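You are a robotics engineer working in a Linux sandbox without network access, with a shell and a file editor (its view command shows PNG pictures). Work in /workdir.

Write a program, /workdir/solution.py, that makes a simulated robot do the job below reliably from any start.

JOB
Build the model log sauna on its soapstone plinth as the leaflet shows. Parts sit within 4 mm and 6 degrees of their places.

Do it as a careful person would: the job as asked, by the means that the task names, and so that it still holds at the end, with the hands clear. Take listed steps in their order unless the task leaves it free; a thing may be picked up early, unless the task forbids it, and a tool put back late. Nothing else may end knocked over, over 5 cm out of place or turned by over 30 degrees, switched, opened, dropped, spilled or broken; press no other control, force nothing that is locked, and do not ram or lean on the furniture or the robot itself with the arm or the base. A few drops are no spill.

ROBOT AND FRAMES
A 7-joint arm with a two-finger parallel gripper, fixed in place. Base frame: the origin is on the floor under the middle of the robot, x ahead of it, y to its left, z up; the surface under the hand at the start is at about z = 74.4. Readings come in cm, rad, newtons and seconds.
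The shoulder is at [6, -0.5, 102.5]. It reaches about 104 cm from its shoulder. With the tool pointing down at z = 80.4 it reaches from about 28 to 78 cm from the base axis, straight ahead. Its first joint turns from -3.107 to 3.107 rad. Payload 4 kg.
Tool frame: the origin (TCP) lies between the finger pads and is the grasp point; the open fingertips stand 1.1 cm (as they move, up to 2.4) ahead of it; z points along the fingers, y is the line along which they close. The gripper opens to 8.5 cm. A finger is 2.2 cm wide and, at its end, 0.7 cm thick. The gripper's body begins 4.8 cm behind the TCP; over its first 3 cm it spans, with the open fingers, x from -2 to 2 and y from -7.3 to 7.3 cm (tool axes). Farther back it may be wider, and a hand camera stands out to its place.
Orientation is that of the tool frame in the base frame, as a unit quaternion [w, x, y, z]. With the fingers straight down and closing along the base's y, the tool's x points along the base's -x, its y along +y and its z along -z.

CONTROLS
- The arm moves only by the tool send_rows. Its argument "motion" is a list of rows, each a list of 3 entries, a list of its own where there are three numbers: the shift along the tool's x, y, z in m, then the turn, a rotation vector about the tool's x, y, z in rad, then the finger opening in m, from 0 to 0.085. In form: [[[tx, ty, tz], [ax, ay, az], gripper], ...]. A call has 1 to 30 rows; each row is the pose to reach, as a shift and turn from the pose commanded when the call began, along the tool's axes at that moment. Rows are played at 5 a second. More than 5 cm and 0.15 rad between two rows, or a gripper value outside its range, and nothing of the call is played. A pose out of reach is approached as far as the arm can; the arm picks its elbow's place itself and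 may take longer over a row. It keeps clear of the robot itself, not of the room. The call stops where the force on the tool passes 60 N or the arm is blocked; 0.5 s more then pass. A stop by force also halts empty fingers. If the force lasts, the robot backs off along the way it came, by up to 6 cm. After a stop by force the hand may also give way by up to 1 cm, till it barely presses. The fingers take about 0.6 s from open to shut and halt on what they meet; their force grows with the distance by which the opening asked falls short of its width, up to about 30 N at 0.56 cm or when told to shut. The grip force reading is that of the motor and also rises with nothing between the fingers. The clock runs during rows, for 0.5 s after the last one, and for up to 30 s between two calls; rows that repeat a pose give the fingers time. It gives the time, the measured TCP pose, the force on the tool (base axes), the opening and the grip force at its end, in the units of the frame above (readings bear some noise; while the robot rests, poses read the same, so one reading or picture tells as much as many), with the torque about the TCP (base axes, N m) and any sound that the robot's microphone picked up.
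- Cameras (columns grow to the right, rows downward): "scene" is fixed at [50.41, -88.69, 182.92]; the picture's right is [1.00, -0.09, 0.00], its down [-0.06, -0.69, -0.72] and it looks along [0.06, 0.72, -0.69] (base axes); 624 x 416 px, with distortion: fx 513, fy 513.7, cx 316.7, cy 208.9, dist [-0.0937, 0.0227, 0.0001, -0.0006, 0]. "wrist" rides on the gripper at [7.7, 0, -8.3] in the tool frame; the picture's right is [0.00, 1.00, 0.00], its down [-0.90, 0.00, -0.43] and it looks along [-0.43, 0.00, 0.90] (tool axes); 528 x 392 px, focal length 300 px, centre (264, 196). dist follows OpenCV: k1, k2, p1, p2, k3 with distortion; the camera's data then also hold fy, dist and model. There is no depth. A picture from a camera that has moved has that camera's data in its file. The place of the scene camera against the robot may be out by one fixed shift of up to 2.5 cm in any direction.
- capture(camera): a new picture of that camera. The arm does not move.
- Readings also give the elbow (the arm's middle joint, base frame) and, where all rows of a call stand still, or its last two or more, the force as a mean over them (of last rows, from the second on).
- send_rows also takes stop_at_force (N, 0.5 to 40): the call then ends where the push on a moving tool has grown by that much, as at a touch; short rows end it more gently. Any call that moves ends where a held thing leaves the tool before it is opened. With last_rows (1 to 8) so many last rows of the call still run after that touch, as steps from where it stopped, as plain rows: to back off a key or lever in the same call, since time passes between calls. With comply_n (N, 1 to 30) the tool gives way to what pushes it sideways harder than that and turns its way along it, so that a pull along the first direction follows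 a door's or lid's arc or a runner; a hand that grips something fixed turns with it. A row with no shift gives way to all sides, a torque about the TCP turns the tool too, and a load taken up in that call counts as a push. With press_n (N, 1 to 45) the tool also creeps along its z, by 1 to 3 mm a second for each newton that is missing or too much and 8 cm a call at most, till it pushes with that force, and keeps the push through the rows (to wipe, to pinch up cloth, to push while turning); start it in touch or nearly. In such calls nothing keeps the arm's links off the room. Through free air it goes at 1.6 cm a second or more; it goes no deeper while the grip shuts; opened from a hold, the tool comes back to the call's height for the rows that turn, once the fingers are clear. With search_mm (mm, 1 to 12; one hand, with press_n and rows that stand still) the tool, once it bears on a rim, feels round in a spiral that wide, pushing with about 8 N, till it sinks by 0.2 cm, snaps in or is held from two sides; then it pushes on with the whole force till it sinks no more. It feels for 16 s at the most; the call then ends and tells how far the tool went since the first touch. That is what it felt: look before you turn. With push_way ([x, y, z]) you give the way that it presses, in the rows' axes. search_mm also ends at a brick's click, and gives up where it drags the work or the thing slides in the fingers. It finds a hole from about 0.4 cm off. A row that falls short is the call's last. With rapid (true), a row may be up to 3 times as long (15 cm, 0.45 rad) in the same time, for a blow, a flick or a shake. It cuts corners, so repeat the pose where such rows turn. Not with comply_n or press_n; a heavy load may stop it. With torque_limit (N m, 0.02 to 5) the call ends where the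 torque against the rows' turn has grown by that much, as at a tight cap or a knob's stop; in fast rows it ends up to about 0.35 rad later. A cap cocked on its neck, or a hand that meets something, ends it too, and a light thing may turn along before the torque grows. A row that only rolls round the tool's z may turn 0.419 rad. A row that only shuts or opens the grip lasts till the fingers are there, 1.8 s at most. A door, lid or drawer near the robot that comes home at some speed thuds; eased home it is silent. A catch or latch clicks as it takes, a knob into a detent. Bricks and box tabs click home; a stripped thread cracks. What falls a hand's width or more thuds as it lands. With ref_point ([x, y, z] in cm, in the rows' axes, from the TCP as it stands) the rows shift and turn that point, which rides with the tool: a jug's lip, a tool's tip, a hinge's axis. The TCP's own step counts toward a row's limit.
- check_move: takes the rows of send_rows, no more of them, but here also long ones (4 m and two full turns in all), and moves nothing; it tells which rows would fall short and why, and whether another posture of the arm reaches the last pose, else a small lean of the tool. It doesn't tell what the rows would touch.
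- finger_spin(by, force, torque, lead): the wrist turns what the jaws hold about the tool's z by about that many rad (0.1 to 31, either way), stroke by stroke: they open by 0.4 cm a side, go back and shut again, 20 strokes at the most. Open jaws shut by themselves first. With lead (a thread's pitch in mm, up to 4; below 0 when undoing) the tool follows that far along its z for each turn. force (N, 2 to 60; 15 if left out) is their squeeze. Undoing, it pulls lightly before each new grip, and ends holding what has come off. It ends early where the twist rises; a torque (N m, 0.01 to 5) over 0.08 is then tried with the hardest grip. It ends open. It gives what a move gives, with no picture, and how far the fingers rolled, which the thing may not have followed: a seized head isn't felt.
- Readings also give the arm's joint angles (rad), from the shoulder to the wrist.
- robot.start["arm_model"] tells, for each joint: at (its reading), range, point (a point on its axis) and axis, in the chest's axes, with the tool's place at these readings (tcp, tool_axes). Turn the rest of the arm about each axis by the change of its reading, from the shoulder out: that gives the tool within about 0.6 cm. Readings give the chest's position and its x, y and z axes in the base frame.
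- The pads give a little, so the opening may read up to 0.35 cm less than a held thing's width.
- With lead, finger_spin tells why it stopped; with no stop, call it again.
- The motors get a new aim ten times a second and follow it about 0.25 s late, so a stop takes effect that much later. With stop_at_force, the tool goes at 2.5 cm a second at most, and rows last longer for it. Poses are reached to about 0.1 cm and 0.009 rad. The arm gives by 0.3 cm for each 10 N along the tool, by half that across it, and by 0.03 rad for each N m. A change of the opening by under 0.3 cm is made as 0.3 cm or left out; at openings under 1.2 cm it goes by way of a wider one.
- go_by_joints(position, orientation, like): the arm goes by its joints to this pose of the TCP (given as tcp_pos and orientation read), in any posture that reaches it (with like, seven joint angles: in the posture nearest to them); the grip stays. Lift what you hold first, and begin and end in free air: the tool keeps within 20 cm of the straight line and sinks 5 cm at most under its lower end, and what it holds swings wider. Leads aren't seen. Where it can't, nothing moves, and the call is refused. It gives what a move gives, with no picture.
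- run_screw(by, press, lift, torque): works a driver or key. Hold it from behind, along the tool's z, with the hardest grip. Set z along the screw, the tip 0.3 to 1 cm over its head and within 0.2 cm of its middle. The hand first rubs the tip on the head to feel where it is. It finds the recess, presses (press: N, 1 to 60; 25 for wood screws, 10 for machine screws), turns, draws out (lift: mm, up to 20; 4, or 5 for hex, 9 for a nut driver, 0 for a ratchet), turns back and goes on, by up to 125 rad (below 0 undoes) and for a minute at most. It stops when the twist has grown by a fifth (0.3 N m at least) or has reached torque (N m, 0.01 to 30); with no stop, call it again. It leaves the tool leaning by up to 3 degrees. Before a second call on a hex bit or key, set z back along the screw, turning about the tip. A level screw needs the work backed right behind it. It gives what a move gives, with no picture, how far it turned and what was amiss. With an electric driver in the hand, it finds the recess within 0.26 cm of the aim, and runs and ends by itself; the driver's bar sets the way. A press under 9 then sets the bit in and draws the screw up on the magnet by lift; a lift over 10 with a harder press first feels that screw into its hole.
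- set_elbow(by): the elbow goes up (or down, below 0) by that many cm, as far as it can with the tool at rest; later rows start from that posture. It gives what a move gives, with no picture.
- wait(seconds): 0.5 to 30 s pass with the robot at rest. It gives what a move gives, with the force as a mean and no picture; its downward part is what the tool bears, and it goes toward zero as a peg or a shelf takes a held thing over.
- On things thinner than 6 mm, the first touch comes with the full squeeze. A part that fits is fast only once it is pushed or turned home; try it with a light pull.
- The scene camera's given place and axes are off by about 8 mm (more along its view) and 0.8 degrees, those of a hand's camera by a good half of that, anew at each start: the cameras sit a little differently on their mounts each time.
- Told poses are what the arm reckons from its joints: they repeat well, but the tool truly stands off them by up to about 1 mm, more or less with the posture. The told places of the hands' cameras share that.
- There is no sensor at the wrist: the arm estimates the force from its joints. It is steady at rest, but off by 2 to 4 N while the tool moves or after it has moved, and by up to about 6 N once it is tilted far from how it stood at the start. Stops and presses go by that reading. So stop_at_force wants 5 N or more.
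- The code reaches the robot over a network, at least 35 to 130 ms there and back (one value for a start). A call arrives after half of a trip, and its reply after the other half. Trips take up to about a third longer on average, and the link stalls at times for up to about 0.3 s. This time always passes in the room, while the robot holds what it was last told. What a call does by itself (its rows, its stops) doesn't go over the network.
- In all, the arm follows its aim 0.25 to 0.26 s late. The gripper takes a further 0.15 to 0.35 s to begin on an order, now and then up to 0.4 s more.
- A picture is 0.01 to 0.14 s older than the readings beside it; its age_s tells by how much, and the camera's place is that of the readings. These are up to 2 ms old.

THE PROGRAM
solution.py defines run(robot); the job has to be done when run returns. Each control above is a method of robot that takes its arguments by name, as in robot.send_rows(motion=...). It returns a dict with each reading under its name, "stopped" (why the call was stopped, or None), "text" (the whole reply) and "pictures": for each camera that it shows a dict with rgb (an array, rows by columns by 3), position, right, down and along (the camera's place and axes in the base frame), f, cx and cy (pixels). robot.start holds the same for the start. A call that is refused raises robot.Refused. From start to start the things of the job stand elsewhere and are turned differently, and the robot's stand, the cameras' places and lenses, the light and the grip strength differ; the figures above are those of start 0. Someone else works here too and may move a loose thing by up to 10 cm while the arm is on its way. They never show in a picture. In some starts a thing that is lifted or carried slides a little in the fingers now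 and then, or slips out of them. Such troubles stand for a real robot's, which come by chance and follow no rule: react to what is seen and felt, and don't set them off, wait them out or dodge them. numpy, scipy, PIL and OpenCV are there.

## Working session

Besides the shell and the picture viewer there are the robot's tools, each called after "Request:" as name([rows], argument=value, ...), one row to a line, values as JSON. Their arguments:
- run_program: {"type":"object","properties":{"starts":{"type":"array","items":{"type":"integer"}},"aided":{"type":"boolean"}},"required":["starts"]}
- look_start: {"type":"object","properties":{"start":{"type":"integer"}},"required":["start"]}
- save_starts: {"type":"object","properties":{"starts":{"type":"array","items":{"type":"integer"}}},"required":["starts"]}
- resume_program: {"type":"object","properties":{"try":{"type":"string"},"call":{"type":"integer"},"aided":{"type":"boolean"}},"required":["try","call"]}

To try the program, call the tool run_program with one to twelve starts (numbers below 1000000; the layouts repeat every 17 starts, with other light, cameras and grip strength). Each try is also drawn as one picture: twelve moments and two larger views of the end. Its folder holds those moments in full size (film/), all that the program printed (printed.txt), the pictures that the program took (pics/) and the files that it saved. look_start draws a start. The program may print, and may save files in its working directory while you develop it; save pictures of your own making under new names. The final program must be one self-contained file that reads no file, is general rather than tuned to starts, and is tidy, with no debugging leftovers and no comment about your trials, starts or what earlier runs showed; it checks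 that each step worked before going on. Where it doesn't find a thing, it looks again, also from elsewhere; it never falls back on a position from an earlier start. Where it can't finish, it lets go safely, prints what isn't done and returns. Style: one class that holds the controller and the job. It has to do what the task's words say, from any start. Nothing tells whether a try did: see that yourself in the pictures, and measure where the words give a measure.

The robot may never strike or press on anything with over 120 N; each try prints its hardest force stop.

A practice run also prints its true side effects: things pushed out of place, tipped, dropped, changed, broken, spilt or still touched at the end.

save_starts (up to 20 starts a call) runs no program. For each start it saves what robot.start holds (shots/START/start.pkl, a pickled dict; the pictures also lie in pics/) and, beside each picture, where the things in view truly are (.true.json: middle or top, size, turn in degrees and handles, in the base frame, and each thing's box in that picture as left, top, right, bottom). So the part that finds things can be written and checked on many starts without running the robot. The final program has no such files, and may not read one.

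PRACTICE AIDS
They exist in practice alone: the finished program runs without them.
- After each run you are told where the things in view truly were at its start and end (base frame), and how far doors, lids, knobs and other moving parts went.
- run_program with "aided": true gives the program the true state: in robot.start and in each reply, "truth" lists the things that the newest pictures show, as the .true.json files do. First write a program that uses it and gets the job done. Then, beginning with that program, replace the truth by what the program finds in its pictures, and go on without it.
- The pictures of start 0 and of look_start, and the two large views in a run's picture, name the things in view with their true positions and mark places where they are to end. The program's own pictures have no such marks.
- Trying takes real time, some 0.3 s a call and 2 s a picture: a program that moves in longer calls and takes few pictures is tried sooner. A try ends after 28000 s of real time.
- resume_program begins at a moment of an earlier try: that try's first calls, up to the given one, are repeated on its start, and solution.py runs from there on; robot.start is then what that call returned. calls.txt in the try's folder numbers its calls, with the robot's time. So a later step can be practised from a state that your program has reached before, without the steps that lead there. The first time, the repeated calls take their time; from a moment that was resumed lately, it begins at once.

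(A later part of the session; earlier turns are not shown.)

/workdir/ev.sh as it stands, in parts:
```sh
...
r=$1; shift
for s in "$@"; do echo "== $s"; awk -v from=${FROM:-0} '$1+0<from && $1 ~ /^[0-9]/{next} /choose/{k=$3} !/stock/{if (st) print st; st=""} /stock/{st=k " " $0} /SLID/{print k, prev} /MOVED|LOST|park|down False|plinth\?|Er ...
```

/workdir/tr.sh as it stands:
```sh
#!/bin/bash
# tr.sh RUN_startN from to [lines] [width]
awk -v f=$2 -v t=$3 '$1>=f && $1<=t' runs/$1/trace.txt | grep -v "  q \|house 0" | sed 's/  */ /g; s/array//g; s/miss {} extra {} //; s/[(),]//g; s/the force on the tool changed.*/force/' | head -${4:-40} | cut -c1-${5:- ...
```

Request:
run_program(starts=[136,137,200,201,202,203,204,205,206,207,208,209])

```text
start 136: the program ran to its end; ended at 1120 s after 620 calls; force stops 0; side effects: none; picture: runs/019_start136/film.png
truly, at the start (base frame, cm): soapstone plinth middle [55.6, 7.4, 75.7], turned -51.0 degrees; short log middle [21.9, 27.5, 75.6], turned -43.0 degrees; short log middle [33.1, 15.6, 75.6], turned -53.0 degrees; short log middle [23.3, 31.6, 75.6], turned -41.0 degrees; short log middle [40.1, 20.8, 75.6], turned -34.0 degrees; short log middle [30.2, 33.1, 75.6], turned -50.0 degrees; short log middle [62.0, 34.6, 75.6], turned -51.0 degrees; long log middle [35.3, 36.6, 75.6], turned -48.0 degrees; long log middle [35.4, 42.2, 75.6], turned -44.0 degrees; long log middle [41.2, 42.4, 75.6], turned -39.0 degrees; long log middle [42.6, 47.5, 75.6], turned -42.0 degrees; stub log middle [59.1, 30.4, 75.6], turned -34.0 degrees; stub log middle [47.2, 59.6, 75.6], turned -138.0 degrees; stub log middle [55.7, 50.0, 75.6], turned -14.0 degrees; stub log middle [66.8, 22.1, 75.6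], turned 33.0 degrees; log gable middle [93.1, -23.2, 77.3], turned -108.0 degrees
truly, at the end (base frame, cm): soapstone plinth middle [55.6, 7.4, 75.7], turned -51.0 degrees; short log middle [51.5, 12.9, 77.1], turned 39.0 degrees; short log middle [60.0, 2.3, 82.2], turned 39.0 degrees; short log middle [60.0, 2.3, 79.6], turned -142.0 degrees; short log middle [60.0, 2.2, 77.1], turned 38.0 degrees; long log middle [59.3, 10.4, 83.5], turned -51.0 degrees; long log middle [52.3, 4.8, 83.5], turned 129.0 degrees; long log middle [59.3, 10.4, 80.9], turned -51.0 degrees; long log middle [59.3, 10.4, 78.3], turned -52.0 degrees; stub log middle [55.9, 0.2, 80.9], turned -52.0 degrees; stub log middle [55.9, 0.2, 78.3], turned -52.0 degrees; log gable middle [60.0, 2.3, 86.5], turned -141.0 degrees; dark model roof middle [55.8, 7.5, 88.4], turned 129.0 degrees; model chimney middle [55.9, 7.6, 93.6], turned -141.0 degrees
The sauna is built.
built 20 calls 620 real 1102 cpu 93 lost 1

start 137: the program ran to its end; ended at 999 s after 529 calls; force stops 0; side effects: none; picture: runs/019_start137/film.png
truly, at the start (base frame, cm): soapstone plinth middle [52.6, 31.8, 74.7], turned -136.0 degrees; short log middle [9.5, 55.8, 74.6], turned -44.0 degrees; short log middle [35.6, 36.6, 74.6], turned 37.0 degrees; short log middle [14.2, 59.2, 74.6], turned -46.0 degrees; short log middle [23.5, 41.0, 74.6], turned -27.0 degrees; short log middle [19.7, 60.4, 74.6], turned -49.0 degrees; short log middle [30.3, 45.5, 74.6], turned -51.0 degrees; long log middle [26.2, 60.6, 74.6], turned -56.0 degrees; long log middle [35.2, 59.0, 74.6], turned -47.0 degrees; long log middle [42.1, 62.0, 74.6], turned -52.0 degrees; long log middle [52.1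, 81.7, 74.6], turned -15.0 degrees; stub log middle [39.5, 20.1, 74.6], turned 56.0 degrees; stub log middle [45.6, 47.4, 74.6], turned 106.0 degrees; stub log middle [53.6, 54.0, 74.6], turned -140.0 degrees; stub log middle [55.5, 50.4, 74.6], turned 44.0 degrees; log gable middle [59.1, 12.7, 76.3], turned -47.0 degrees
truly, at the end (base frame, cm): soapstone plinth middle [52.6, 31.8, 74.7], turned -136.0 degrees; short log middle [57.7, 36.4, 78.6], turned -45.0 degrees; short log middle [48.0, 26.9, 76.0], turned -45.0 degrees; short log middle [57.6, 36.4, 81.2], turned 134.0 degrees; short log middle [48.0, 26.9, 78.6], turned 135.0 degrees; short log middle [47.9, 26.9, 81.2], turned 135.0 degrees; short log middle [57.7, 36.4, 76.0], turned -46.0 degrees; long log middle [56.0, 28.4, 77.3], turned -135.0 degrees; long log middle [56.0, 28.5, 79.9], turned -135.0 degrees; long log middle [55.9, 28.4, 82.5], turned -135.0 degrees; long log middle [49.6, 34.8, 82.5], turned 44.0 degrees; stub log middle [45.4, 30.7, 77.3], turned -135.0 degrees; stub log middle [53.8, 39.0, 77.3], turned 44.0 degrees; stub log middle [45.4, 30.7, 79.9], turned -135.0 degrees; stub log middle [53.8, 39.0, 79.9], turned 44.0 degrees; red model door middle [49.6, 34.9, 77.9], turned -135.0 degrees
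The sauna is built.
built 20 calls 529 real 973 cpu 96 lost 0

start 200: the program ran to its end; ended at 905 s after 468 calls; force stops 0; side effects: none; picture: runs/019_start200/film.png
truly, at the start (base frame, cm): soapstone plinth middle [49.1, 28.0, 76.2], turned -50.0 degrees; short log middle [7.4, 56.3, 76.1], turned 120.0 degrees; short log middle [28.2, 46.6, 76.1], turned -47.0 degrees; short log middle [20.7, 69.6, 76.1], turned -148.0 degrees; short log middle [38.9, 17.8, 76.1], turned -47.0 degrees; short log middle [41.4, 71.4, 76.1], turned 141.0 degrees; short log middle [24.8, 37.4, 76.1], turned 97.0 degrees; long log middle [26.3, 56.6, 76.1], turned -45.0 degrees; long log middle [29.6, 59.3, 76.1], turned -50.0 degrees; long log middle [34.2, 63.0, 76.1], turned -55.0 degrees; long log middle [36.2, 67.2, 76.1], turned -52.0 degrees; stub log middle [39.9, 45.0, 76.1], turned -44.0 degrees; stub log middle [43.6, 51.6, 76.1], turned -172.0 degrees; stub log middle [15.3, 54.6, 76.1], turned -54.0 degrees; stub log middle [54.4, 45.7, 76.1], turned 66.0 degrees; log gable middle [58.6, 9.7, 77.8], turned -79.0 degrees
truly, at the end (base frame, cm): soapstone plinth middle [49.1, 28.0, 76.2], turned -50.0 degrees; short log middle [44.9, 33.5, 80.1], turned 40.0 degrees; short log middle [44.9, 33.4, 82.7], turned 41.0 degrees; short log middle [53.6, 23.0, 80.1], turned -140.0 degrees; short log middle [44.9, 33.4, 77.5], turned -140.0 degrees; short log middle [53.6, 23.0, 77.5], turned 40.0 degrees; long log middle [52.7, 31.1, 78.8], turned -50.0 degrees; long log middle [52.7, 31.2, 81.4], turned -50.0 degrees; long log middle [52.7, 31.1, 84.0], turned -50.0 degrees; long log middle [45.8, 25.3, 84.0], turned -50.0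 degrees; stub log middle [42.0, 29.9, 81.4], turned 130.0 degrees; stub log middle [42.0, 29.8, 78.8], turned 130.0 degrees; log gable middle [44.8, 33.4, 86.9], turned -140.0 degrees; red model door middle [45.8, 25.3, 79.4], turned 130.0 degrees; dark model roof middle [49.2, 28.3, 88.9], turned 130.0 degrees; model chimney middle [49.2, 28.3, 94.1], turned -49.0 degrees
The sauna is built.
built 20 calls 468 real 849 cpu 57 lost 0

start 201: the program ran to its end; ended at 1273 s after 609 calls; force stops 0; side effects: none; picture: runs/019_start201/film.png
truly, at the start (base frame, cm): soapstone plinth middle [54.0, 29.8, 74.3], turned -48.0 degrees; short log middle [13.7, 52.0, 74.3], turned 140.0 degrees; short log middle [25.3, 38.8, 74.3], turned -35.0 degrees; short log middle [20.5, 52.2, 74.3], turned 136.0 degrees; short log middle [32.8, 38.6, 74.3], turned -45.0 degrees; short log middle [23.4, 54.9, 74.3], turned -43.0 degrees; short log middle [37.0, 28.4, 74.3], turned -45.0 degrees; long log middle [23.7, 61.5, 74.3], turned 128.0 degrees; long log middle [31.8, 60.6, 74.3], turned -46.0 degrees; long log middle [38.4, 60.5, 74.3], turned -40.0 degrees; long log middle [40.8, 65.8, 74.3], turned -46.0 degrees; stub log middle [64.2, 37.9, 74.3], turned 166.0 degrees; stub log middle [39.8, 41.4, 74.3], turned 29.0 degrees; stub log middle [50.6, 51.4, 74.3], turned 68.0 degrees; stub log middle [41.6, 77.3, 74.3], turned 27.0 degrees; log gable middle [64.6, 12.0, 75.9], turned -40.0 degrees
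truly, at the end (base frame, cm): soapstone plinth middle [54.0, 29.8, 74.3], turned -48.0 degrees; short log middle [58.7, 24.8, 75.7], turned -138.0 degrees; short log middle [49.6, 35.1, 80.9], turned -138.0 degrees; short log middle [58.8, 24.9, 78.3], turned 42.0 degrees; short log middle [49.6, 35.0, 78.3], turned 42.0 degrees; short log middle [49.6, 35.0, 75.7], turned 42.0 degrees; long log middle [57.6, 32.9, 77.0], turned 132.0 degrees; long log middle [57.5, 32.9, 82.1], turned -48.0 degrees; long log middle [57.6, 32.9, 79.6], turned -48.0 degrees; long log middle [50.8, 26.9, 82.1], turned -48.0 degrees; stub log middle [46.9, 31.2, 77.0], turned 132.0 degrees; stub log middle [46.9, 31.3, 79.6], turned 131.0 degrees; log gable middle [49.6, 35.0, 85.1], turned 42.0 degrees; red model door middle [50.8, 26.9, 77.6], turned -48.0 degrees; dark model roof middle [54.1, 30.0, 87.1], turned 132.0 degrees; model chimney middle [54.2, 30.0, 92.3], turned 132.0 degrees
The sauna is built.
built 20 calls 609 real 1163 cpu 137 lost 3

start 202: the program ran to its end; ended at 1027 s after 532 calls; force stops 0; side effects: none; picture: runs/019_start202/film.png
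truly, at the start (base frame, cm): soapstone plinth middle [40.1, 35.6, 75.9], turned -38.0 degrees; short log middle [-3.7, 63.0, 75.8], turned -134.0 degrees; short log middle [16.4, 35.1, 75.8], turned -45.0 degrees; short log middle [0.1, 51.1, 75.8], turned -51.0 degrees; short log middle [15.3, 43.6, 75.8], turned -46.0 degrees; short log middle [4.8, 57.5, 75.8], turned -27.0 degrees; short log middle [22.0, 44.6, 75.8], turned -36.0 degrees; long log middle [24.9, 76.8, 75.8], turned 145.0 degrees; long log middle [21.9, 54.5, 75.8], turned -52.0 degrees; long log middle [21.3, 62.8, 75.8], turned 137.0 degrees; long log middle [20.5, 71.4, 75.8], turned -33.0 degrees; stub log middle [35.3, 21.8, 75.8], turned -27.0 degrees; stub log middle [26.1, 27.5, 75.8], turned -26.0 degrees; stub log middle [50.7, 51.2, 75.8], turned 151.0 degrees; stub log middle [53.7, 30.4, 75.8], turned 53.0 degrees; log gable middle [50.0, 15.9, 77.5], turned 135.0 degrees
truly, at the end (base frame, cm): soapstone plinth middle [40.1, 35.6, 75.9], turned -38.0 degrees; short log middle [35.0, 40.0, 77.3], turned 52.0 degrees; short log middle [35.0, 40.0, 79.8], turned -128.0 degrees; short log middle [45.6, 31.6, 77.3], turned -128.0 degrees; short log middle [45.7, 31.7, 79.8], turned -128.0 degrees; short log middle [45.7, 31.6, 82.4], turned 52.0 degrees; long log middle [37.6, 32.3, 83.7], turned 142.0 degrees; long log middle [43.1, 39.4, 78.6], turned 142.0 degrees; long log middle [43.1, 39.4, 81.1], turned 142.0 degrees; long log middle [43.1, 39.4, 83.7], turned -38.0 degrees; stub log middle [42.2, 28.7, 78.6], turned -38.0 degrees; stub log middle [42.2, 28.7, 81.1], turned -38.0 degrees; log gable middle [45.7, 31.6, 86.7], turned -128.0 degrees; red model door middle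 [37.5, 32.3, 79.2], turned -38.0 degrees; dark model roof middle [40.4, 35.8, 88.6], turned 142.0 degrees; model chimney middle [40.4, 35.7, 93.9], turned -38.0 degrees
The sauna is built.
built 20 calls 532 real 981 cpu 88 lost 1

start 203: the program ran to its end; ended at 1346 s after 646 calls; force stops 0; side effects: none; picture: runs/019_start203/film.png
truly, at the start (base frame, cm): soapstone plinth middle [55.3, 27.1, 74.7], turned -45.0 degrees; short log middle [18.0, 41.0, 74.6], turned 154.0 degrees; short log middle [31.1, 29.3, 74.6], turned -50.0 degrees; short log middle [17.0, 50.5, 74.6], turned -37.0 degrees; short log middle [32.8, 33.7, 74.6], turned -44.0 degrees; short log middle [24.0, 49.1, 74.6], turned -44.0 degrees; short log middle [36.3, 35.5, 74.6], turned -47.0 degrees; long log middle [31.1, 48.7, 74.6], turned -39.0 degrees; long log middle [30.6, 57.7, 74.6], turned -49.0 degrees; long log middle [35.8, 59.9, 74.6], turned -41.0 degrees; long log middle [39.6, 73.0, 74.6], turned -74.0 degrees; stub log middle [30.8, 23.7, 74.6], turned -47.0 degrees; stub log middle [45.1, 40.9, 74.6], turned -73.0 degrees; stub log middle [54.0, 65.7, 74.6], turned 177.0 degrees; stub log middle [49.6, 44.4, 74.6], turned 135.0 degrees; log gable middle [43.0, 19.0, 76.3], turned -42.0 degrees
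truly, at the end (base frame, cm): soapstone plinth middle [55.3, 27.1, 74.7], turned -45.0 degrees; short log middle [50.8, 32.1, 76.0], turned 44.0 degrees; short log middle [60.4, 22.4, 78.6], turned 45.0 degrees; short log middle [60.4, 22.4, 76.0], turned 45.0 degrees; short log middle [50.8, 32.1, 78.6], turned 44.0 degrees; short log middle [60.4, 22.5, 81.2], turned 45.0 degrees; long log middle [58.8, 30.5, 82.5], turned 135.0 degrees; long log middle [58.8, 30.5, 77.3], turned 135.0 degrees; long log middle [58.8, 30.4, 79.9], turned 135.0 degrees; long log middle [52.4, 24.2, 82.5], turned -45.0 degrees; stub log middle [56.6, 19.9, 77.3], turned -45.0 degrees; stub log middle [56.5, 19.9, 79.9], turned -45.0 degrees; log gable middle [60.4, 22.5, 85.4], turned 45.0 degrees; red model door middle [52.4, 24.1, 78.0], turned -45.0 degrees; dark model roof middle [55.7, 27.3, 87.4], turned 134.0 degrees; model chimney middle [55.8, 27.3, 92.6], turned -45.0 degrees
The sauna is built.
built 20 calls 646 real 1261 cpu 151 lost 2

start 204: the program ran to its end; ended at 862 s after 489 calls; force stops 0; side effects: none; picture: runs/019_start204/film.png
truly, at the start (base frame, cm): soapstone plinth middle [55.6, 7.4, 75.7], turned -51.0 degrees; short log middle [21.9, 27.5, 75.6], turned -43.0 degrees; short log middle [33.1, 15.6, 75.6], turned -53.0 degrees; short log middle [23.3, 31.6, 75.6], turned -41.0 degrees; short log middle [40.1, 20.8, 75.6], turned -34.0 degrees; short log middle [30.2, 33.1, 75.6], turned -50.0 degrees; short log middle [62.0, 34.6, 75.6], turned -51.0 degrees; long log middle [35.3, 36.6, 75.6], turned -48.0 degrees; long log middle [35.4, 42.2, 75.6], turned -44.0 degrees; long log middle [41.2, 42.4, 75.6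], turned -39.0 degrees; long log middle [42.6, 47.5, 75.6], turned -42.0 degrees; stub log middle [59.1, 30.4, 75.6], turned -34.0 degrees; stub log middle [47.2, 59.6, 75.6], turned -138.0 degrees; stub log middle [55.7, 50.0, 75.6], turned -14.0 degrees; stub log middle [66.8, 22.1, 75.6], turned 33.0 degrees; log gable middle [93.1, -23.2, 77.3], turned -108.0 degrees
truly, at the end (base frame, cm): soapstone plinth middle [55.6, 7.4, 75.7], turned -51.0 degrees; short log middle [51.6, 12.9, 82.2], turned 39.0 degrees; short log middle [60.1, 2.3, 77.1], turned -141.0 degrees; short log middle [51.6, 12.9, 79.6], turned -142.0 degrees; short log middle [51.6, 12.9, 77.1], turned -142.0 degrees; long log middle [59.3, 10.4, 83.5], turned -51.0 degrees; long log middle [52.3, 4.8, 83.5], turned -52.0 degrees; long log middle [59.3, 10.4, 80.9], turned -51.0 degrees; long log middle [59.3, 10.4, 78.3], turned -51.0 degrees; stub log middle [48.6, 9.4, 78.3], turned 128.0 degrees; stub log middle [48.6, 9.4, 80.9], turned 129.0 degrees; log gable middle [51.6, 12.8, 86.5], turned 39.0 degrees; dark model roof middle [55.9, 7.5, 88.4], turned 129.0 degrees; model chimney middle [55.8, 7.6, 93.6], turned 129.0 degrees
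The sauna is built.
built 20 calls 489 real 872 cpu 53 lost 0

start 205: the program ran to its end; ended at 998 s after 522 calls; force stops 0; side effects: none; picture: runs/019_start205/film.png
truly, at the start (base frame, cm): soapstone plinth middle [52.6, 31.8, 74.7], turned -136.0 degrees; short log middle [9.5, 55.8, 74.6], turned -44.0 degrees; short log middle [35.6, 36.6, 74.6], turned 37.0 degrees; short log middle [14.2, 59.2, 74.6], turned -46.0 degrees; short log middle [23.5, 41.0, 74.6], turned -27.0 degrees; short log middle [19.7, 60.4, 74.6], turned -49.0 degrees; short log middle [30.3, 45.5, 74.6], turned -51.0 degrees; long log middle [26.2, 60.6, 74.6], turned -56.0 degrees; long log middle [35.2, 59.0, 74.6], turned -47.0 degrees; long log middle [42.1, 62.0, 74.6], turned -52.0 degrees; long log middle [52.1, 81.7, 74.6], turned -15.0 degrees; stub log middle [39.5, 20.1, 74.6], turned 56.0 degrees; stub log middle [45.6, 47.4, 74.6], turned 106.0 degrees; stub log middle [53.6, 54.0, 74.6], turned -140.0 degrees; stub log middle [55.5, 50.4, 74.6], turned 44.0 degrees; log gable middle [59.1, 12.7, 76.3], turned -47.0 degrees
truly, at the end (base frame, cm): soapstone plinth middle [52.6, 31.8, 74.7], turned -136.0 degrees; short log middle [57.5, 36.4, 76.0], turned -45.0 degrees; short log middle [47.9, 26.9, 76.0], turned -45.0 degrees; short log middle [57.6, 36.4, 81.2], turned -45.0 degrees; short log middle [47.9, 26.9, 78.6], turned 135.0 degrees; short log middle [47.9, 26.9, 81.2], turned -45.0 degrees; short log middle [57.6, 36.4, 78.6], turned 134.0 degrees; long log middle [55.9, 28.4, 82.5], turned -135.0 degrees; long log middle [55.9, 28.4, 79.9], turned 44.0 degrees; long log middle [55.9, 28.5, 77.3], turned 45.0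 degrees; long log middle [49.5, 34.9, 82.5], turned 44.0 degrees; stub log middle [45.4, 30.7, 77.3], turned -135.0 degrees; stub log middle [53.8, 39.0, 77.3], turned 45.0 degrees; stub log middle [45.3, 30.7, 79.9], turned -136.0 degrees; stub log middle [53.8, 39.0, 79.9], turned 44.0 degrees; red model door middle [49.5, 34.9, 77.9], turned -135.0 degrees
The sauna is built.
built 20 calls 522 real 950 cpu 87 lost 1

start 206: the program ran to its end; ended at 844 s after 428 calls; force stops 0; side effects: none; picture: runs/019_start206/film.png
truly, at the start (base frame, cm): soapstone plinth middle [49.2, 28.4, 74.6], turned -55.0 degrees; short log middle [12.9, 49.9, 74.6], turned -44.0 degrees; short log middle [26.0, 36.2, 74.6], turned -43.0 degrees; short log middle [21.4, 46.7, 74.6], turned -42.0 degrees; short log middle [26.3, 30.5, 74.6], turned 135.0 degrees; short log middle [20.9, 56.0, 74.6], turned -43.0 degrees; short log middle [33.5, 42.8, 74.6], turned -35.0 degrees; long log middle [29.1, 53.9, 74.6], turned -45.0 degrees; long log middle [30.2, 58.6, 74.6], turned -43.0 degrees; long log middle [32.3, 62.4, 74.6], turned -44.0 degrees; long log middle [36.1, 75.8, 74.6], turned -75.0 degrees; stub log middle [43.0, 47.5, 74.6], turned 62.0 degrees; stub log middle [53.4, 54.3, 74.6], turned -95.0 degrees; stub log middle [46.7, 62.9, 74.6], turned 42.0 degrees; stub log middle [54.9, 44.6, 74.6], turned -167.0 degrees; log gable middle [47.9, 9.2, 76.2], turned -49.0 degrees
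truly, at the end (base frame, cm): soapstone plinth middle [49.2, 28.4, 74.6], turned -55.0 degrees; short log middle [53.2, 23.0, 76.0], turned 35.0 degrees; short log middle [45.4, 34.2, 78.6], turned -145.0 degrees; short log middle [45.4, 34.2, 81.1], turned -145.0 degrees; short log middle [53.2, 23.1, 78.6], turned 35.0 degrees; short log middle [45.4, 34.2, 76.0], turned -145.0 degrees; long log middle [53.0, 31.2, 79.8], turned -55.0 degrees; long log middle [53.0, 31.2, 82.4], turned 125.0 degrees; long log middle [53.0, 31.2, 77.3], turned -55.0 degrees; long log middle [45.7, 26.0, 82.4], turned -55.0 degrees; stub log middle [42.2, 30.9, 77.3], turned 125.0 degrees; stub log middle [42.2, 30.9, 79.8], turned 125.0 degrees; log gable middle [45.4, 34.1, 85.4], turned 35.0 degrees; red model door middle [45.6, 26.0, 77.9], turned -55.0 degrees; dark model roof middle [49.4, 28.6, 87.4], turned -55.0 degrees; model chimney middle [49.3, 28.6, 92.6], turned -54.0 degrees
The sauna is built.
built 20 calls 428 real 839 cpu 73 lost 0

start 207: the program ran to its end; ended at 1637 s after 831 calls; force stops 0; side effects: none; picture: runs/019_start207/film.png
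truly, at the start (base frame, cm): soapstone plinth middle [49.8, 34.3, 75.3], turned -42.0 degrees; short log middle [11.0, 49.9, 75.3], turned -53.0 degrees; short log middle [24.9, 35.5, 75.3], turned -16.0 degrees; short log middle [12.7, 56.5, 75.3], turned -42.0 degrees; short log middle [26.6, 43.3, 75.3], turned -47.0 degrees; short log middle [14.3, 60.4, 75.3], turned -45.0 degrees; short log middle [39.6, 50.3, 75.3], turned -4.0 degrees; long log middle [22.7, 60.2, 75.3], turned -37.0 degrees; long log middle [26.0, 63.4, 75.3], turned -43.0 degrees; long log middle [33.7, 80.1, 75.3], turned -34.0 degrees; long log middle [35.6, 66.3, 75.3], turned -42.0 degrees; stub log middle [51.0, 53.6, 75.3], turned -13.0 degrees; stub log middle [36.8, 28.9, 75.3], turned -51.0 degrees; stub log middle [26.2, 68.4, 75.3], turned -39.0 degrees; stub log middle [65.0, 42.5, 75.3], turned -86.0 degrees; log gable middle [71.1, -1.2, 76.9], turned -18.0 degrees
truly, at the end (base frame, cm): soapstone plinth middle [49.8, 34.3, 75.3], turned -42.0 degrees; short log middle [55.1, 29.9, 79.3], turned -132.0 degrees; short log middle [45.0, 39.1, 76.7], turned 48.0 degrees; short log middle [55.1, 29.9, 81.8], turned 47.0 degrees; short log middle [45.0, 39.1, 79.3], turned 47.0 degrees; short log middle [55.0, 29.9, 76.7], turned -132.0 degrees; long log middle [53.0, 37.8, 80.5], turned -42.0 degrees; long log middle [53.1, 37.8, 83.1], turned -42.0 degrees; long log middle [47.0, 31.1, 83.1], turned 138.0 degrees; long log middle [53.1, 37.8, 78.0], turned 138.0 degrees; stub log middle [51.4, 27.1, 80.5], turned -42.0 degrees; stub log middle [51.3, 27.2, 78.0], turned -42.0 degrees; log gable middle [55.0, 29.9, 86.1], turned 47.0 degrees; red model door middle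 [47.0, 31.2, 78.6], turned -42.0 degrees; dark model roof middle [50.0, 34.5, 88.1], turned -42.0 degrees; model chimney middle [50.0, 34.4, 93.3], turned 48.0 degrees
The sauna is built.
built 20 calls 831 real 1424 cpu 149 lost 5

start 208: the program ran to its end; ended at 751 s after 403 calls; force stops 0; side effects: none; picture: runs/019_start208/film.png
truly, at the start (base frame, cm): soapstone plinth middle [52.5, 20.8, 75.2], turned -50.0 degrees; short log middle [11.1, 47.5, 75.1], turned 127.0 degrees; short log middle [39.4, 16.6, 75.1], turned -57.0 degrees; short log middle [18.0, 53.1, 75.1], turned -64.0 degrees; short log middle [28.1, 27.7, 75.1], turned -34.0 degrees; short log middle [36.2, 49.9, 75.1], turned 137.0 degrees; short log middle [24.8, 38.5, 75.1], turned -135.0 degrees; long log middle [31.0, 46.5, 75.1], turned -49.0 degrees; long log middle [47.4, 61.1, 75.1], turned 132.0 degrees; long log middle [37.6, 55.3, 75.1], turned -52.0 degrees; long log middle [39.3, 61.2, 75.1], turned -52.0 degrees; stub log middle [74.0, 26.9, 75.1], turned 93.0 degrees; stub log middle [39.2, 34.2, 75.1], turned -51.0 degrees; stub log middle [57.6, 35.7, 75.1], turned -77.0 degrees; stub log middle [62.3, 41.4, 75.1], turned -31.0 degrees; log gable middle [62.8, 2.3, 76.8], turned -13.0 degrees
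truly, at the end (base frame, cm): soapstone plinth middle [52.5, 20.8, 75.2], turned -50.0 degrees; short log middle [57.0, 15.7, 79.1], turned -140.0 degrees; short log middle [57.0, 15.7, 76.5], turned -140.0 degrees; short log middle [57.0, 15.7, 81.7], turned 40.0 degrees; short log middle [48.4, 26.2, 76.5], turned 39.0 degrees; long log middle [56.2, 23.8, 77.8], turned 129.0 degrees; long log middle [49.3, 18.1, 83.0], turned 130.0 degrees; long log middle [56.2, 23.8, 83.0], turned 130.0 degrees; long log middle [56.2, 23.8, 80.4], turned -51.0 degrees; stub log middle [52.9, 13.5, 80.4], turned -51.0 degrees; stub log middle [52.9, 13.6, 77.8], turned -51.0 degrees; log gable middle [57.1, 15.7, 85.9], turned 39.0 degrees; dark model roof middle [52.8, 20.9, 87.9], turned 130.0 degrees; model chimney middle [52.8, 20.9, 93.1], turned 130.0 degrees
The sauna is built.
built 20 calls 403 real 729 cpu 42 lost 0

start 209: the program ran to its end; ended at 860 s after 480 calls; force stops 0; side effects: none; picture: runs/019_start209/film.png
truly, at the start (base frame, cm): soapstone plinth middle [47.5, 34.0, 76.3], turned -45.0 degrees; short log middle [9.4, 53.0, 76.2], turned -46.0 degrees; short log middle [21.5, 40.4, 76.2], turned -69.0 degrees; short log middle [14.6, 56.0, 76.2], turned -57.0 degrees; short log middle [26.7, 44.7, 76.2], turned -47.0 degrees; short log middle [19.0, 59.5, 76.2], turned -49.0 degrees; short log middle [30.5, 46.7, 76.2], turned -44.0 degrees; long log middle [27.3, 58.1, 76.2], turned -54.0 degrees; long log middle [34.6, 57.0, 76.2], turned -47.0 degrees; long log middle [43.4, 66.3, 76.2], turned 45.0 degrees; long log middle [34.7, 79.2, 76.2], turned -63.0 degrees; stub log middle [32.3, 68.1, 76.2], turned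 156.0 degrees; stub log middle [51.7, 51.6, 76.2], turned 38.0 degrees; stub log middle [63.2, 39.8, 76.2], turned 136.0 degrees; stub log middle [49.7, 59.4, 76.2], turned -56.0 degrees; log gable middle [50.9, 15.7, 77.9], turned 40.0 degrees
truly, at the end (base frame, cm): soapstone plinth middle [47.5, 34.0, 76.3], turned -45.0 degrees; short log middle [42.9, 39.0, 80.2], turned 45.0 degrees; short log middle [42.8, 39.0, 77.7], turned 45.0 degrees; short log middle [52.4, 29.4, 77.7], turned -135.0 degrees; short log middle [52.5, 29.4, 80.2], turned -135.0 degrees; short log middle [42.8, 39.0, 82.8], turned 45.0 degrees; long log middle [50.8, 37.3, 81.5], turned -45.0 degrees; long log middle [50.8, 37.4, 78.9], turned 135.0 degrees; long log middle [50.8, 37.4, 84.1], turned -45.0 degrees; long log middle [44.5, 31.0, 84.1], turned 135.0 degrees; stub log middle [40.3, 35.2, 81.5], turned 135.0 degrees; stub log middle [40.2, 35.2, 78.9], turned 134.0 degrees; log gable middle [42.8, 38.9, 87.1], turned 45.0 degrees; red model door middle [44.4, 31.0, 79.6], turned 135.0 degrees; dark model roof middle [47.7, 34.2, 89.0], turned -45.0 degrees; model chimney middle [47.7, 34.2, 94.3], turned -44.0 degrees
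The sauna is built.
built 20 calls 480 real 840 cpu 53 lost 0
```

```bash
cd /workdir; cat > fin.py <<'E'
import sys,glob,cv2,numpy as np
ds=sorted(glob.glob('/workdir/runs/%s_start*'%sys.argv[1]));T=[]
for d in ds:
    f=sorted(glob.glob(d+'/pics/*_wrist.png'),key=lambda f:int(f.split('/')[-1].split('_')[0]))[-1]
    a=cv2.resize(cv2.imread(f)[:,68:460],(200,200),interpolation=cv2.INTER_AREA)
    b=cv2.imread(sorted(glob.glob(d+'/film/*.png'))[-1])[60:300,200:440];b=cv2.resize(b,(200,200),interpolation=cv2.INTER_AREA)
    t=np.hstack([b,a]);cv2.putText(t,d.split('start')[1],(3,15),0,.5,(0,255,255),2);T.append(t)
while len(T)%3: T.append(T[0]*0)
cv2.imwrite('/workdir/v/m.png',np.vstack([np.hstack(T[i:i+3]) for i in range(0,len(T),3)]))
E
python3 fin.py 019; for s in 136 201 202 203 205 207; do echo "== $s"; grep "LOST\|NOTE\|park\|MOVED\|Error" runs/019_start$s/trace.txt | sed 's/array//g; s/[(),]//g; s/  */ /g' | cut -c1-110; done
```

```text
== 136
 53 park [71.19 10.29 74.38] [0. 0. 1.]
 161 MOVED
 164 NOTE missed
 418 park [ 74.69 -13.47 74.38] [0. 0. 1.]
 441 LOST gable [ 74.7 -13.44 84.09] 0.56
 581 park [71.25 9.92 74.38] [0. 0. 1.]
== 201
 42 NOTE posture
 92 LOST short log [37.17 38.76 81.69] 0.55
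 284 park [22.76 55.54 73.07] [0. 0. 1.]
 285 LOST stub log [20.53 54.99 78.91] 0.55
 334 LOST stub log [18.09 54.8 80.37] 1.33
 384 park [19.69 55.25 76.67] [-1. 0. -0.]
 403 park [20.01 56.29 75.59] [ 0. 0. -1.]
 552 park [75.35 9.58 73.07] [0. 0. 1.]
== 202
 108 MOVED
 111 NOTE missed
 349 LOST long log [22.39 69.67 81.63] 0.59
 414 park [22.74 67.96 74.57] [0. 0. 1.]
 425 NOTE second look
== 203
 105 MOVED
 108 NOTE missed
 146 NOTE posture
 298 park [51.92 47.43 73.35] [0. 0. 1.]
 375 LOST short log [36.26 35.47 80.65] 0.65
 420 park [43.28 53.73 80.35] [1. 0. 0.]
 421 LOST short log [32.64 39.75 84.18] 1.37
 469 park [31.94 36.47 74.25] [0. 1. 0.]
 486 park [43.64 55.01 80.35] [ 1. 0. -0.]
 504 park [43.39 54.41 73.35] [0. 0. 1.]
 600 NOTE second look
== 205
 44 NOTE posture
 230 LOST stub log [53.89 51.82 82.06] 0.56
 355 MOVED
 358 NOTE missed
 393 park [35.84 63.32 73.34] [0. 0. 1.]
 461 park [74.3 15.27 73.34] [0. 0. 1.]
== 207
 73 LOST door [55.38 16.71 83.64] 4.6
 125 NOTE hunt door lump 7 [56.55 20.36 76.4 ] [ 0.08 -0.96 0.27] [0.26 0.75]
 134 NOTE top [0.82 0.02]
 142 park [59.62 7.14 75.37] [ 0. -1. 0.]
 161 park [58.02 14.51 74.04] [0. 0. 1.]
 338 park [39.48 61.49 74.04] [0. 0. 1.]
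 441 park [28.87 66.17 74.04] [0. 0. 1.]
 442 LOST long log [30.55 64.76 80.79] 0.61
 486 MOVED
 489 NOTE missed
 533 park [28.18 67.08 83.54] [-1. -0. 0.]
 552 park [27.93 66.49 74.04] [0. 0. 1.]
 571 LOST long log [32.15 62.29 82.74] 0.61
 615 LOST long log [28.91 65.21 81.45] 0.61
 660 park [29.28 61.11 83.54] [-1. -0. 0.]
 679 park [29.52 61.68 76.56] [ 0. -0. -1.]
 697 LOST long log [40.58 48.02 87.11] 0.61
```

View /workdir/v/m.png

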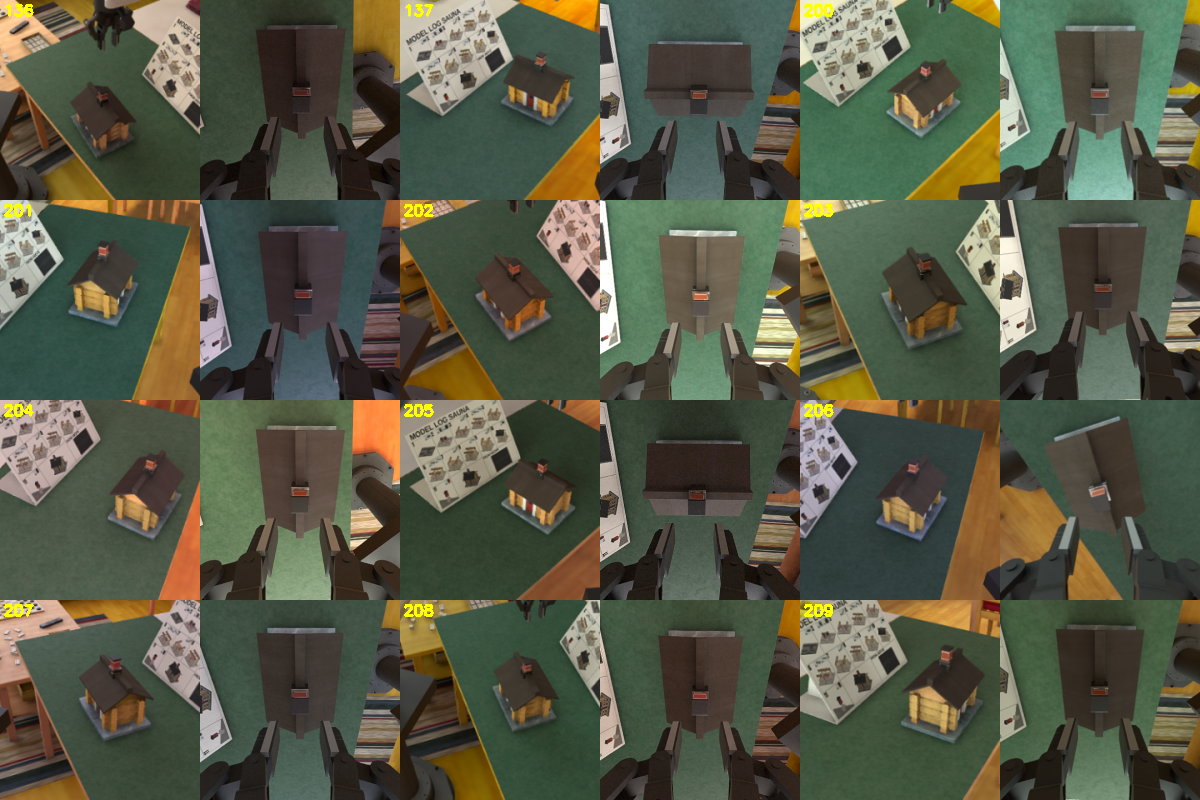

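```bash
cd /workdir && ./tr.sh 019_start207 430 760 90 150 | grep -v "stock"; for s in 201 203; do grep -B6 "LOST" runs/019_start$s/trace.txt | grep -v " q \|stock"| sed 's/array//g; s/[(),]//g; s/  */ /g' | cut -c1-140; done
```

```text
 433 placed long log 0.82 0.08 0.3
 433 choose long log [33.76 80.04 74.04] cost 7.24 7.33 4.4 [-0.04 0. 3.9 ] [-0.19 0.49 -0.85]
 435 confirm long log 0.77 0.07 0.1 [ 0. 0. 48. 0. 0. 0.]
 438 gap 1.81 27.5 [ 0.04 0.03 -0.07] [ 0.98 1.43 -0.59 0.39 0.16 1. -1.82]
 439 gripped 0.41 0.54 0.00 [-0.26 0. 0.2 ]
 441 park [28.87 66.17 74.04] [0. 0. 1.]
 442 play 0.51 0.7 stopped in row 8: the held thing left the tool; the commanded pose is now the measured one []
 442 LOST long log [30.55 64.76 80.79] 0.61
 480 choose long log [35.37 75.27 74.94] cost 5.50 19.14 5.2 [-0.49 -1.26 2.12] [-0.27 0.58 -0.77]
 482 confirm long log 0.79 0.03 0.1 [ 0. 0. 47. 0. 0. 0.]
 485 gap 1.32 0.0 [ 0.05 -0.05 -0.04] [ 0.72 1.51 -1.22 0.66 0.72 0.89 0.9 ]
 486 MOVED
 489 NOTE missed
 525 choose long log [28.35 71.58 74.94] cost 2.00 15.64 4.1 [-0.49 -1.26 2.12] [-0.43 0.47 -0.77]
 527 confirm long log 0.70 0.02 0.0 [ 0. 0. 48. 0. 0. 0.]
 530 gap 2.52 28.1 [ 0.04 -0.03 0.02] [ 0.71 1.47 -1.11 0.75 0.5 0.98 1.19]
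 531 gripped 0.63 0.77 0.00 [-0.11 -0. -0.08]
 533 park [28.18 67.08 83.54] [-1. -0. 0.]
 536 hold 0.70 [0. 0.] 0.0
 539 down True [0.02 0.01 0.04] 0.23 [-1.3 1.2 0.4]
 540 hold 0.68 [ 0. -0.] 0.0
 544 placed long log 0.78 0.05 0.9
 544 choose long log [28.2 67.14 83.54] cost 2.25 7.68 3.4 [ 0.89 -0. 2.46] [ 0.69 0.16 -0.71]
 546 confirm long log 0.76 0.14 0.4 [ 0. 0. 15. 0. 0. 0.]
 549 gap 1.81 27.7 [-0.05 0.04 0.02] [ 1.7 1.03 0.23 1.16 0.73 0.93 -1.81]
 550 gripped 0.45 0.70 0.01 [ 0.07 0. -0.01]
 552 park [27.93 66.49 74.04] [0. 0. 1.]
 555 hold 0.84 [-0. 0.] 0.0
 557 down True [0.02 0.01 0.09] 0.23 [-2.5 -1.4 1.2]
 558 hold 0.84 [-0. -0.] 0.0
 562 placed long log 0.77 0.08 0.0
 562 choose long log [27.99 66.54 74.04] cost 0.00 0.14 3.4 [0. 0. 2.83] [ 0. 0. -1.]
 565 confirm long log 0.89 0.07 0.0 [ 0. 0. 40. 0. 0. 0.]
 568 gap 1.81 28.0 [ 0.03 0.02 -0.02] [ 1.21 1.24 -0.15 0.61 0.15 1.3 -1.1 ]
 569 gripped 0.51 0.76 0.00 [-0.03 0. 0.01]
 571 play 35.01 47.0 stopped in row 6: the held thing left the tool; the commanded pose is now the measured one []
 571 LOST long log [32.15 62.29 82.74] 0.61
 608 choose long log [28.98 65.19 74.04] cost 0.00 0.14 3.4 [0. 0. 2.83] [ 0. 0. -1.]
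 610 confirm long log 0.83 0.02 0.2 [ 0. 0. 40. 0. 0. 0.]
 613 gap 1.81 28.2 [0.04 0. 0.01] [ 1.09 1.25 -0.52 0.67 0.51 1.3 1.89]
 614 gripped 0.51 0.87 0.00 [-0.11 -0. 0. ]
 615 play 0.10 0.2 stopped in row 5: the held thing left the tool; the commanded pose is now the measured one []
 615 LOST long log [28.91 65.21 81.45] 0.61
 651 choose long log [29.22 63.98 74.94] cost 2.00 15.64 4.1 [-0.49 -1.26 2.12] [ 0.63 0.13 -0.77]
 654 confirm long log 0.80 0.02 0.0 [ 0. 0. 48. 0. 0. 0.]
 657 gap 2.52 28.4 [0.01 0.06 0.07] [ 1.85 1.14 0.67 1.33 0.15 0.61 -1.49]
 658 gripped 0.74 0.79 0.00 [-0.01 0. -0.07]
 660 park [29.28 61.11 83.54] [-1. -0. 0.]
 663 hold 0.80 [0. 0.] 0.0
 665 down True [0.05 0.01 0.04] 0.22 [-1.8 -1.4 0.8]
 666 hold 0.70 [ 0. -0.] 0.0
 670 placed long log 0.80 0.02 0.3
 670 choose long log [29.3 61.12 83.54] cost 2.25 7.68 3.4 [0.89 0. 0.68] [-0.46 0.54 -0.71]
 673 confirm long log 0.73 0.03 1.5 [ 0. 0. 29. 0. 0. 0.]
 676 gap 1.81 27.6 [ 0.02 -0. 0.05] [ 0.99 0.95 0.22 1.36 -1.17 1.08 -1.04]
 677 gripped 0.59 0.78 0.00 [-0.06 0. -0.04]
 679 park [29.52 61.68 76.56] [ 0. -0. -1.]
 682 hold 0.52 [-0. 0.] -0.0
 684 down True [ 0. -0. 0.04] 0.08 [-1.6 0.3 3.9]
 685 hold 0.52 [-0. 0.] -0.0
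 689 placed long log 0.88 0.07 0.1
 689 choose long log [29.48 61.73 76.56] cost 0.00 0.14 3.4 [-0. -0. 0.31] [-0. -0. -1.]
 691 confirm long log 0.83 0.05 0.0 [ 0. 0. 32. 0. 0. 0.]
 694 gap 1.81 27.4 [-0.05 -0.01 0.05] [ 1.28 1.11 0.21 0.91 -0.21 1.14 1.15]
 695 gripped 0.63 0.84 0.00 [ 0.01 -0. -0.04]
 697 play 16.19 80.7 stopped in row 17: the held thing left the tool; the commanded pose is now the measured one []
 697 LOST long log [40.58 48.02 87.11] 0.61
 733 choose long log [39.03 50.71 74.04] cost 0.00 0.14 3.4 [ 0. -0. 2.83] [ 0. 0. -1.]
 736 confirm long log 0.94 0.03 0.1 [ 0. 0. 40. 0. 0. 0.]
 739 gap 1.81 27.4 [-0.03 0.01 0.01] [ 1.12 0.98 0.27 1.22 -0.27 0.98 0.29]
 740 gripped 0.50 0.91 0.00 [ 0.04 0. -0.01]
 743 hold 0.58 [0. 0.36] -0.0
 743 SLID
 745 down True [-0.03 0.04 -0.01] 0.12 [-1.3 0.3 1.5]
 746 hold 0.60 [-0. -0.] -0.0
 84 choose short log [25.31 38.81 73.07] cost 0.00 0.30 3.4 [-0. 0. 2.83] [ 0. 0. -1.]
 86 confirm short log 0.81 0.01 0.1 [ 0. 0. 29. 0. 0. 0.]
 89 gap 1.81 37.7 [-0. 0.03 -0.04] [ 1.3 0.73 0.29 1.91 -0.38 0.56 -1.37]
 90 gripped 0.44 0.75 0.00 [0.04 0. 0.03]
 92 play 13.08 38.4 stopped in row 10: the held thing left the tool; the commanded pose is now the measured one []
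 92 LOST short log [37.17 38.76 81.69] 0.55
--
 275 choose stub log [41.66 77.24 73.07] cost 1.79 6.79 3.4 [-0.46 -0. 3.67] [ 0.45 0.23 -0.87]
 278 confirm stub log 0.83 0.03 0.1 [ 0. 0. 14. 0. 0. 0.]
 281 gap 1.81 37.3 [ 0.06 -0.03 -0.01] [ 1.23 1.42 -0.42 0.39 0.9 1.07 2.06]
 282 gripped 0.49 0.74 0.00 [-0.03 0. 0.02]
 284 park [22.76 55.54 73.07] [0. 0. 1.]
 285 play 0.10 0.2 stopped in row 16: the held thing left the tool; the commanded pose is now the measured one []
 285 LOST stub log [20.53 54.99 78.91] 0.55
--
 326 choose stub log [19.61 57.16 73.97] cost 2.29 15.93 4.1 [ 0.62 -1.26 3.05] [ 0.56 0.31 -0.77]
 329 confirm stub log 0.76 0.03 0.1 [ 0. 0. 16. 0. 0. 0.]
 332 gap 2.52 37.9 [-0. 0.06 -0.05] [ 1.91 0.93 0.34 1.84 1.2 0.41 -2.36]
 333 gripped 0.78 0.79 0.00 [ 0.04 -0. 0.09]
 334 play 0.11 0.1 stopped in row 5: the held thing left the tool; the commanded pose is now the measured one []
 334 LOST stub log [18.09 54.8 80.37] 1.33
 368 choose short log [36.23 35.56 73.35] cost 0.00 0.10 3.4 [0. 0. 2.83] [ 0. 0. -1.]
 370 confirm short log 0.84 0.06 0.0 [ 0. 0. 29. 0. 0. 0.]
 373 gap 1.79 19.8 [0.06 0.07 0.02] [ 1.17 0.8 0.47 1.8 -0.54 0.68 -1.21]
 374 gripped 0.55 0.75 0.00 [-0.15 0. -0.06]
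 375 play 0.06 0.3 stopped in row 5: the held thing left the tool; the commanded pose is now the measured one []
 375 LOST short log [36.26 35.47 80.65] 0.65
--
 412 choose short log [32.44 31.9 74.25] cost 2.00 15.64 4.1 [ 0.49 -1.26 2.12] [ 0.47 -0.44 -0.77]
 414 confirm short log 0.69 0.05 0.0 [ 0. 0. 32. 0. 0. 0.]
 417 gap 2.51 19.9 [ 0.03 -0.07 0.02] [ 1.24 0.94 -0.12 1.71 0.81 1.07 0.44]
 418 gripped 0.84 0.71 0.00 [-0.15 -0. -0.04]
 420 park [43.28 53.73 80.35] [1. 0. 0.]
 421 play 16.81 65.2 stopped in row 10: the held thing left the tool; the commanded pose is now the measured one []
 421 LOST short log [32.64 39.75 84.18] 1.37
```

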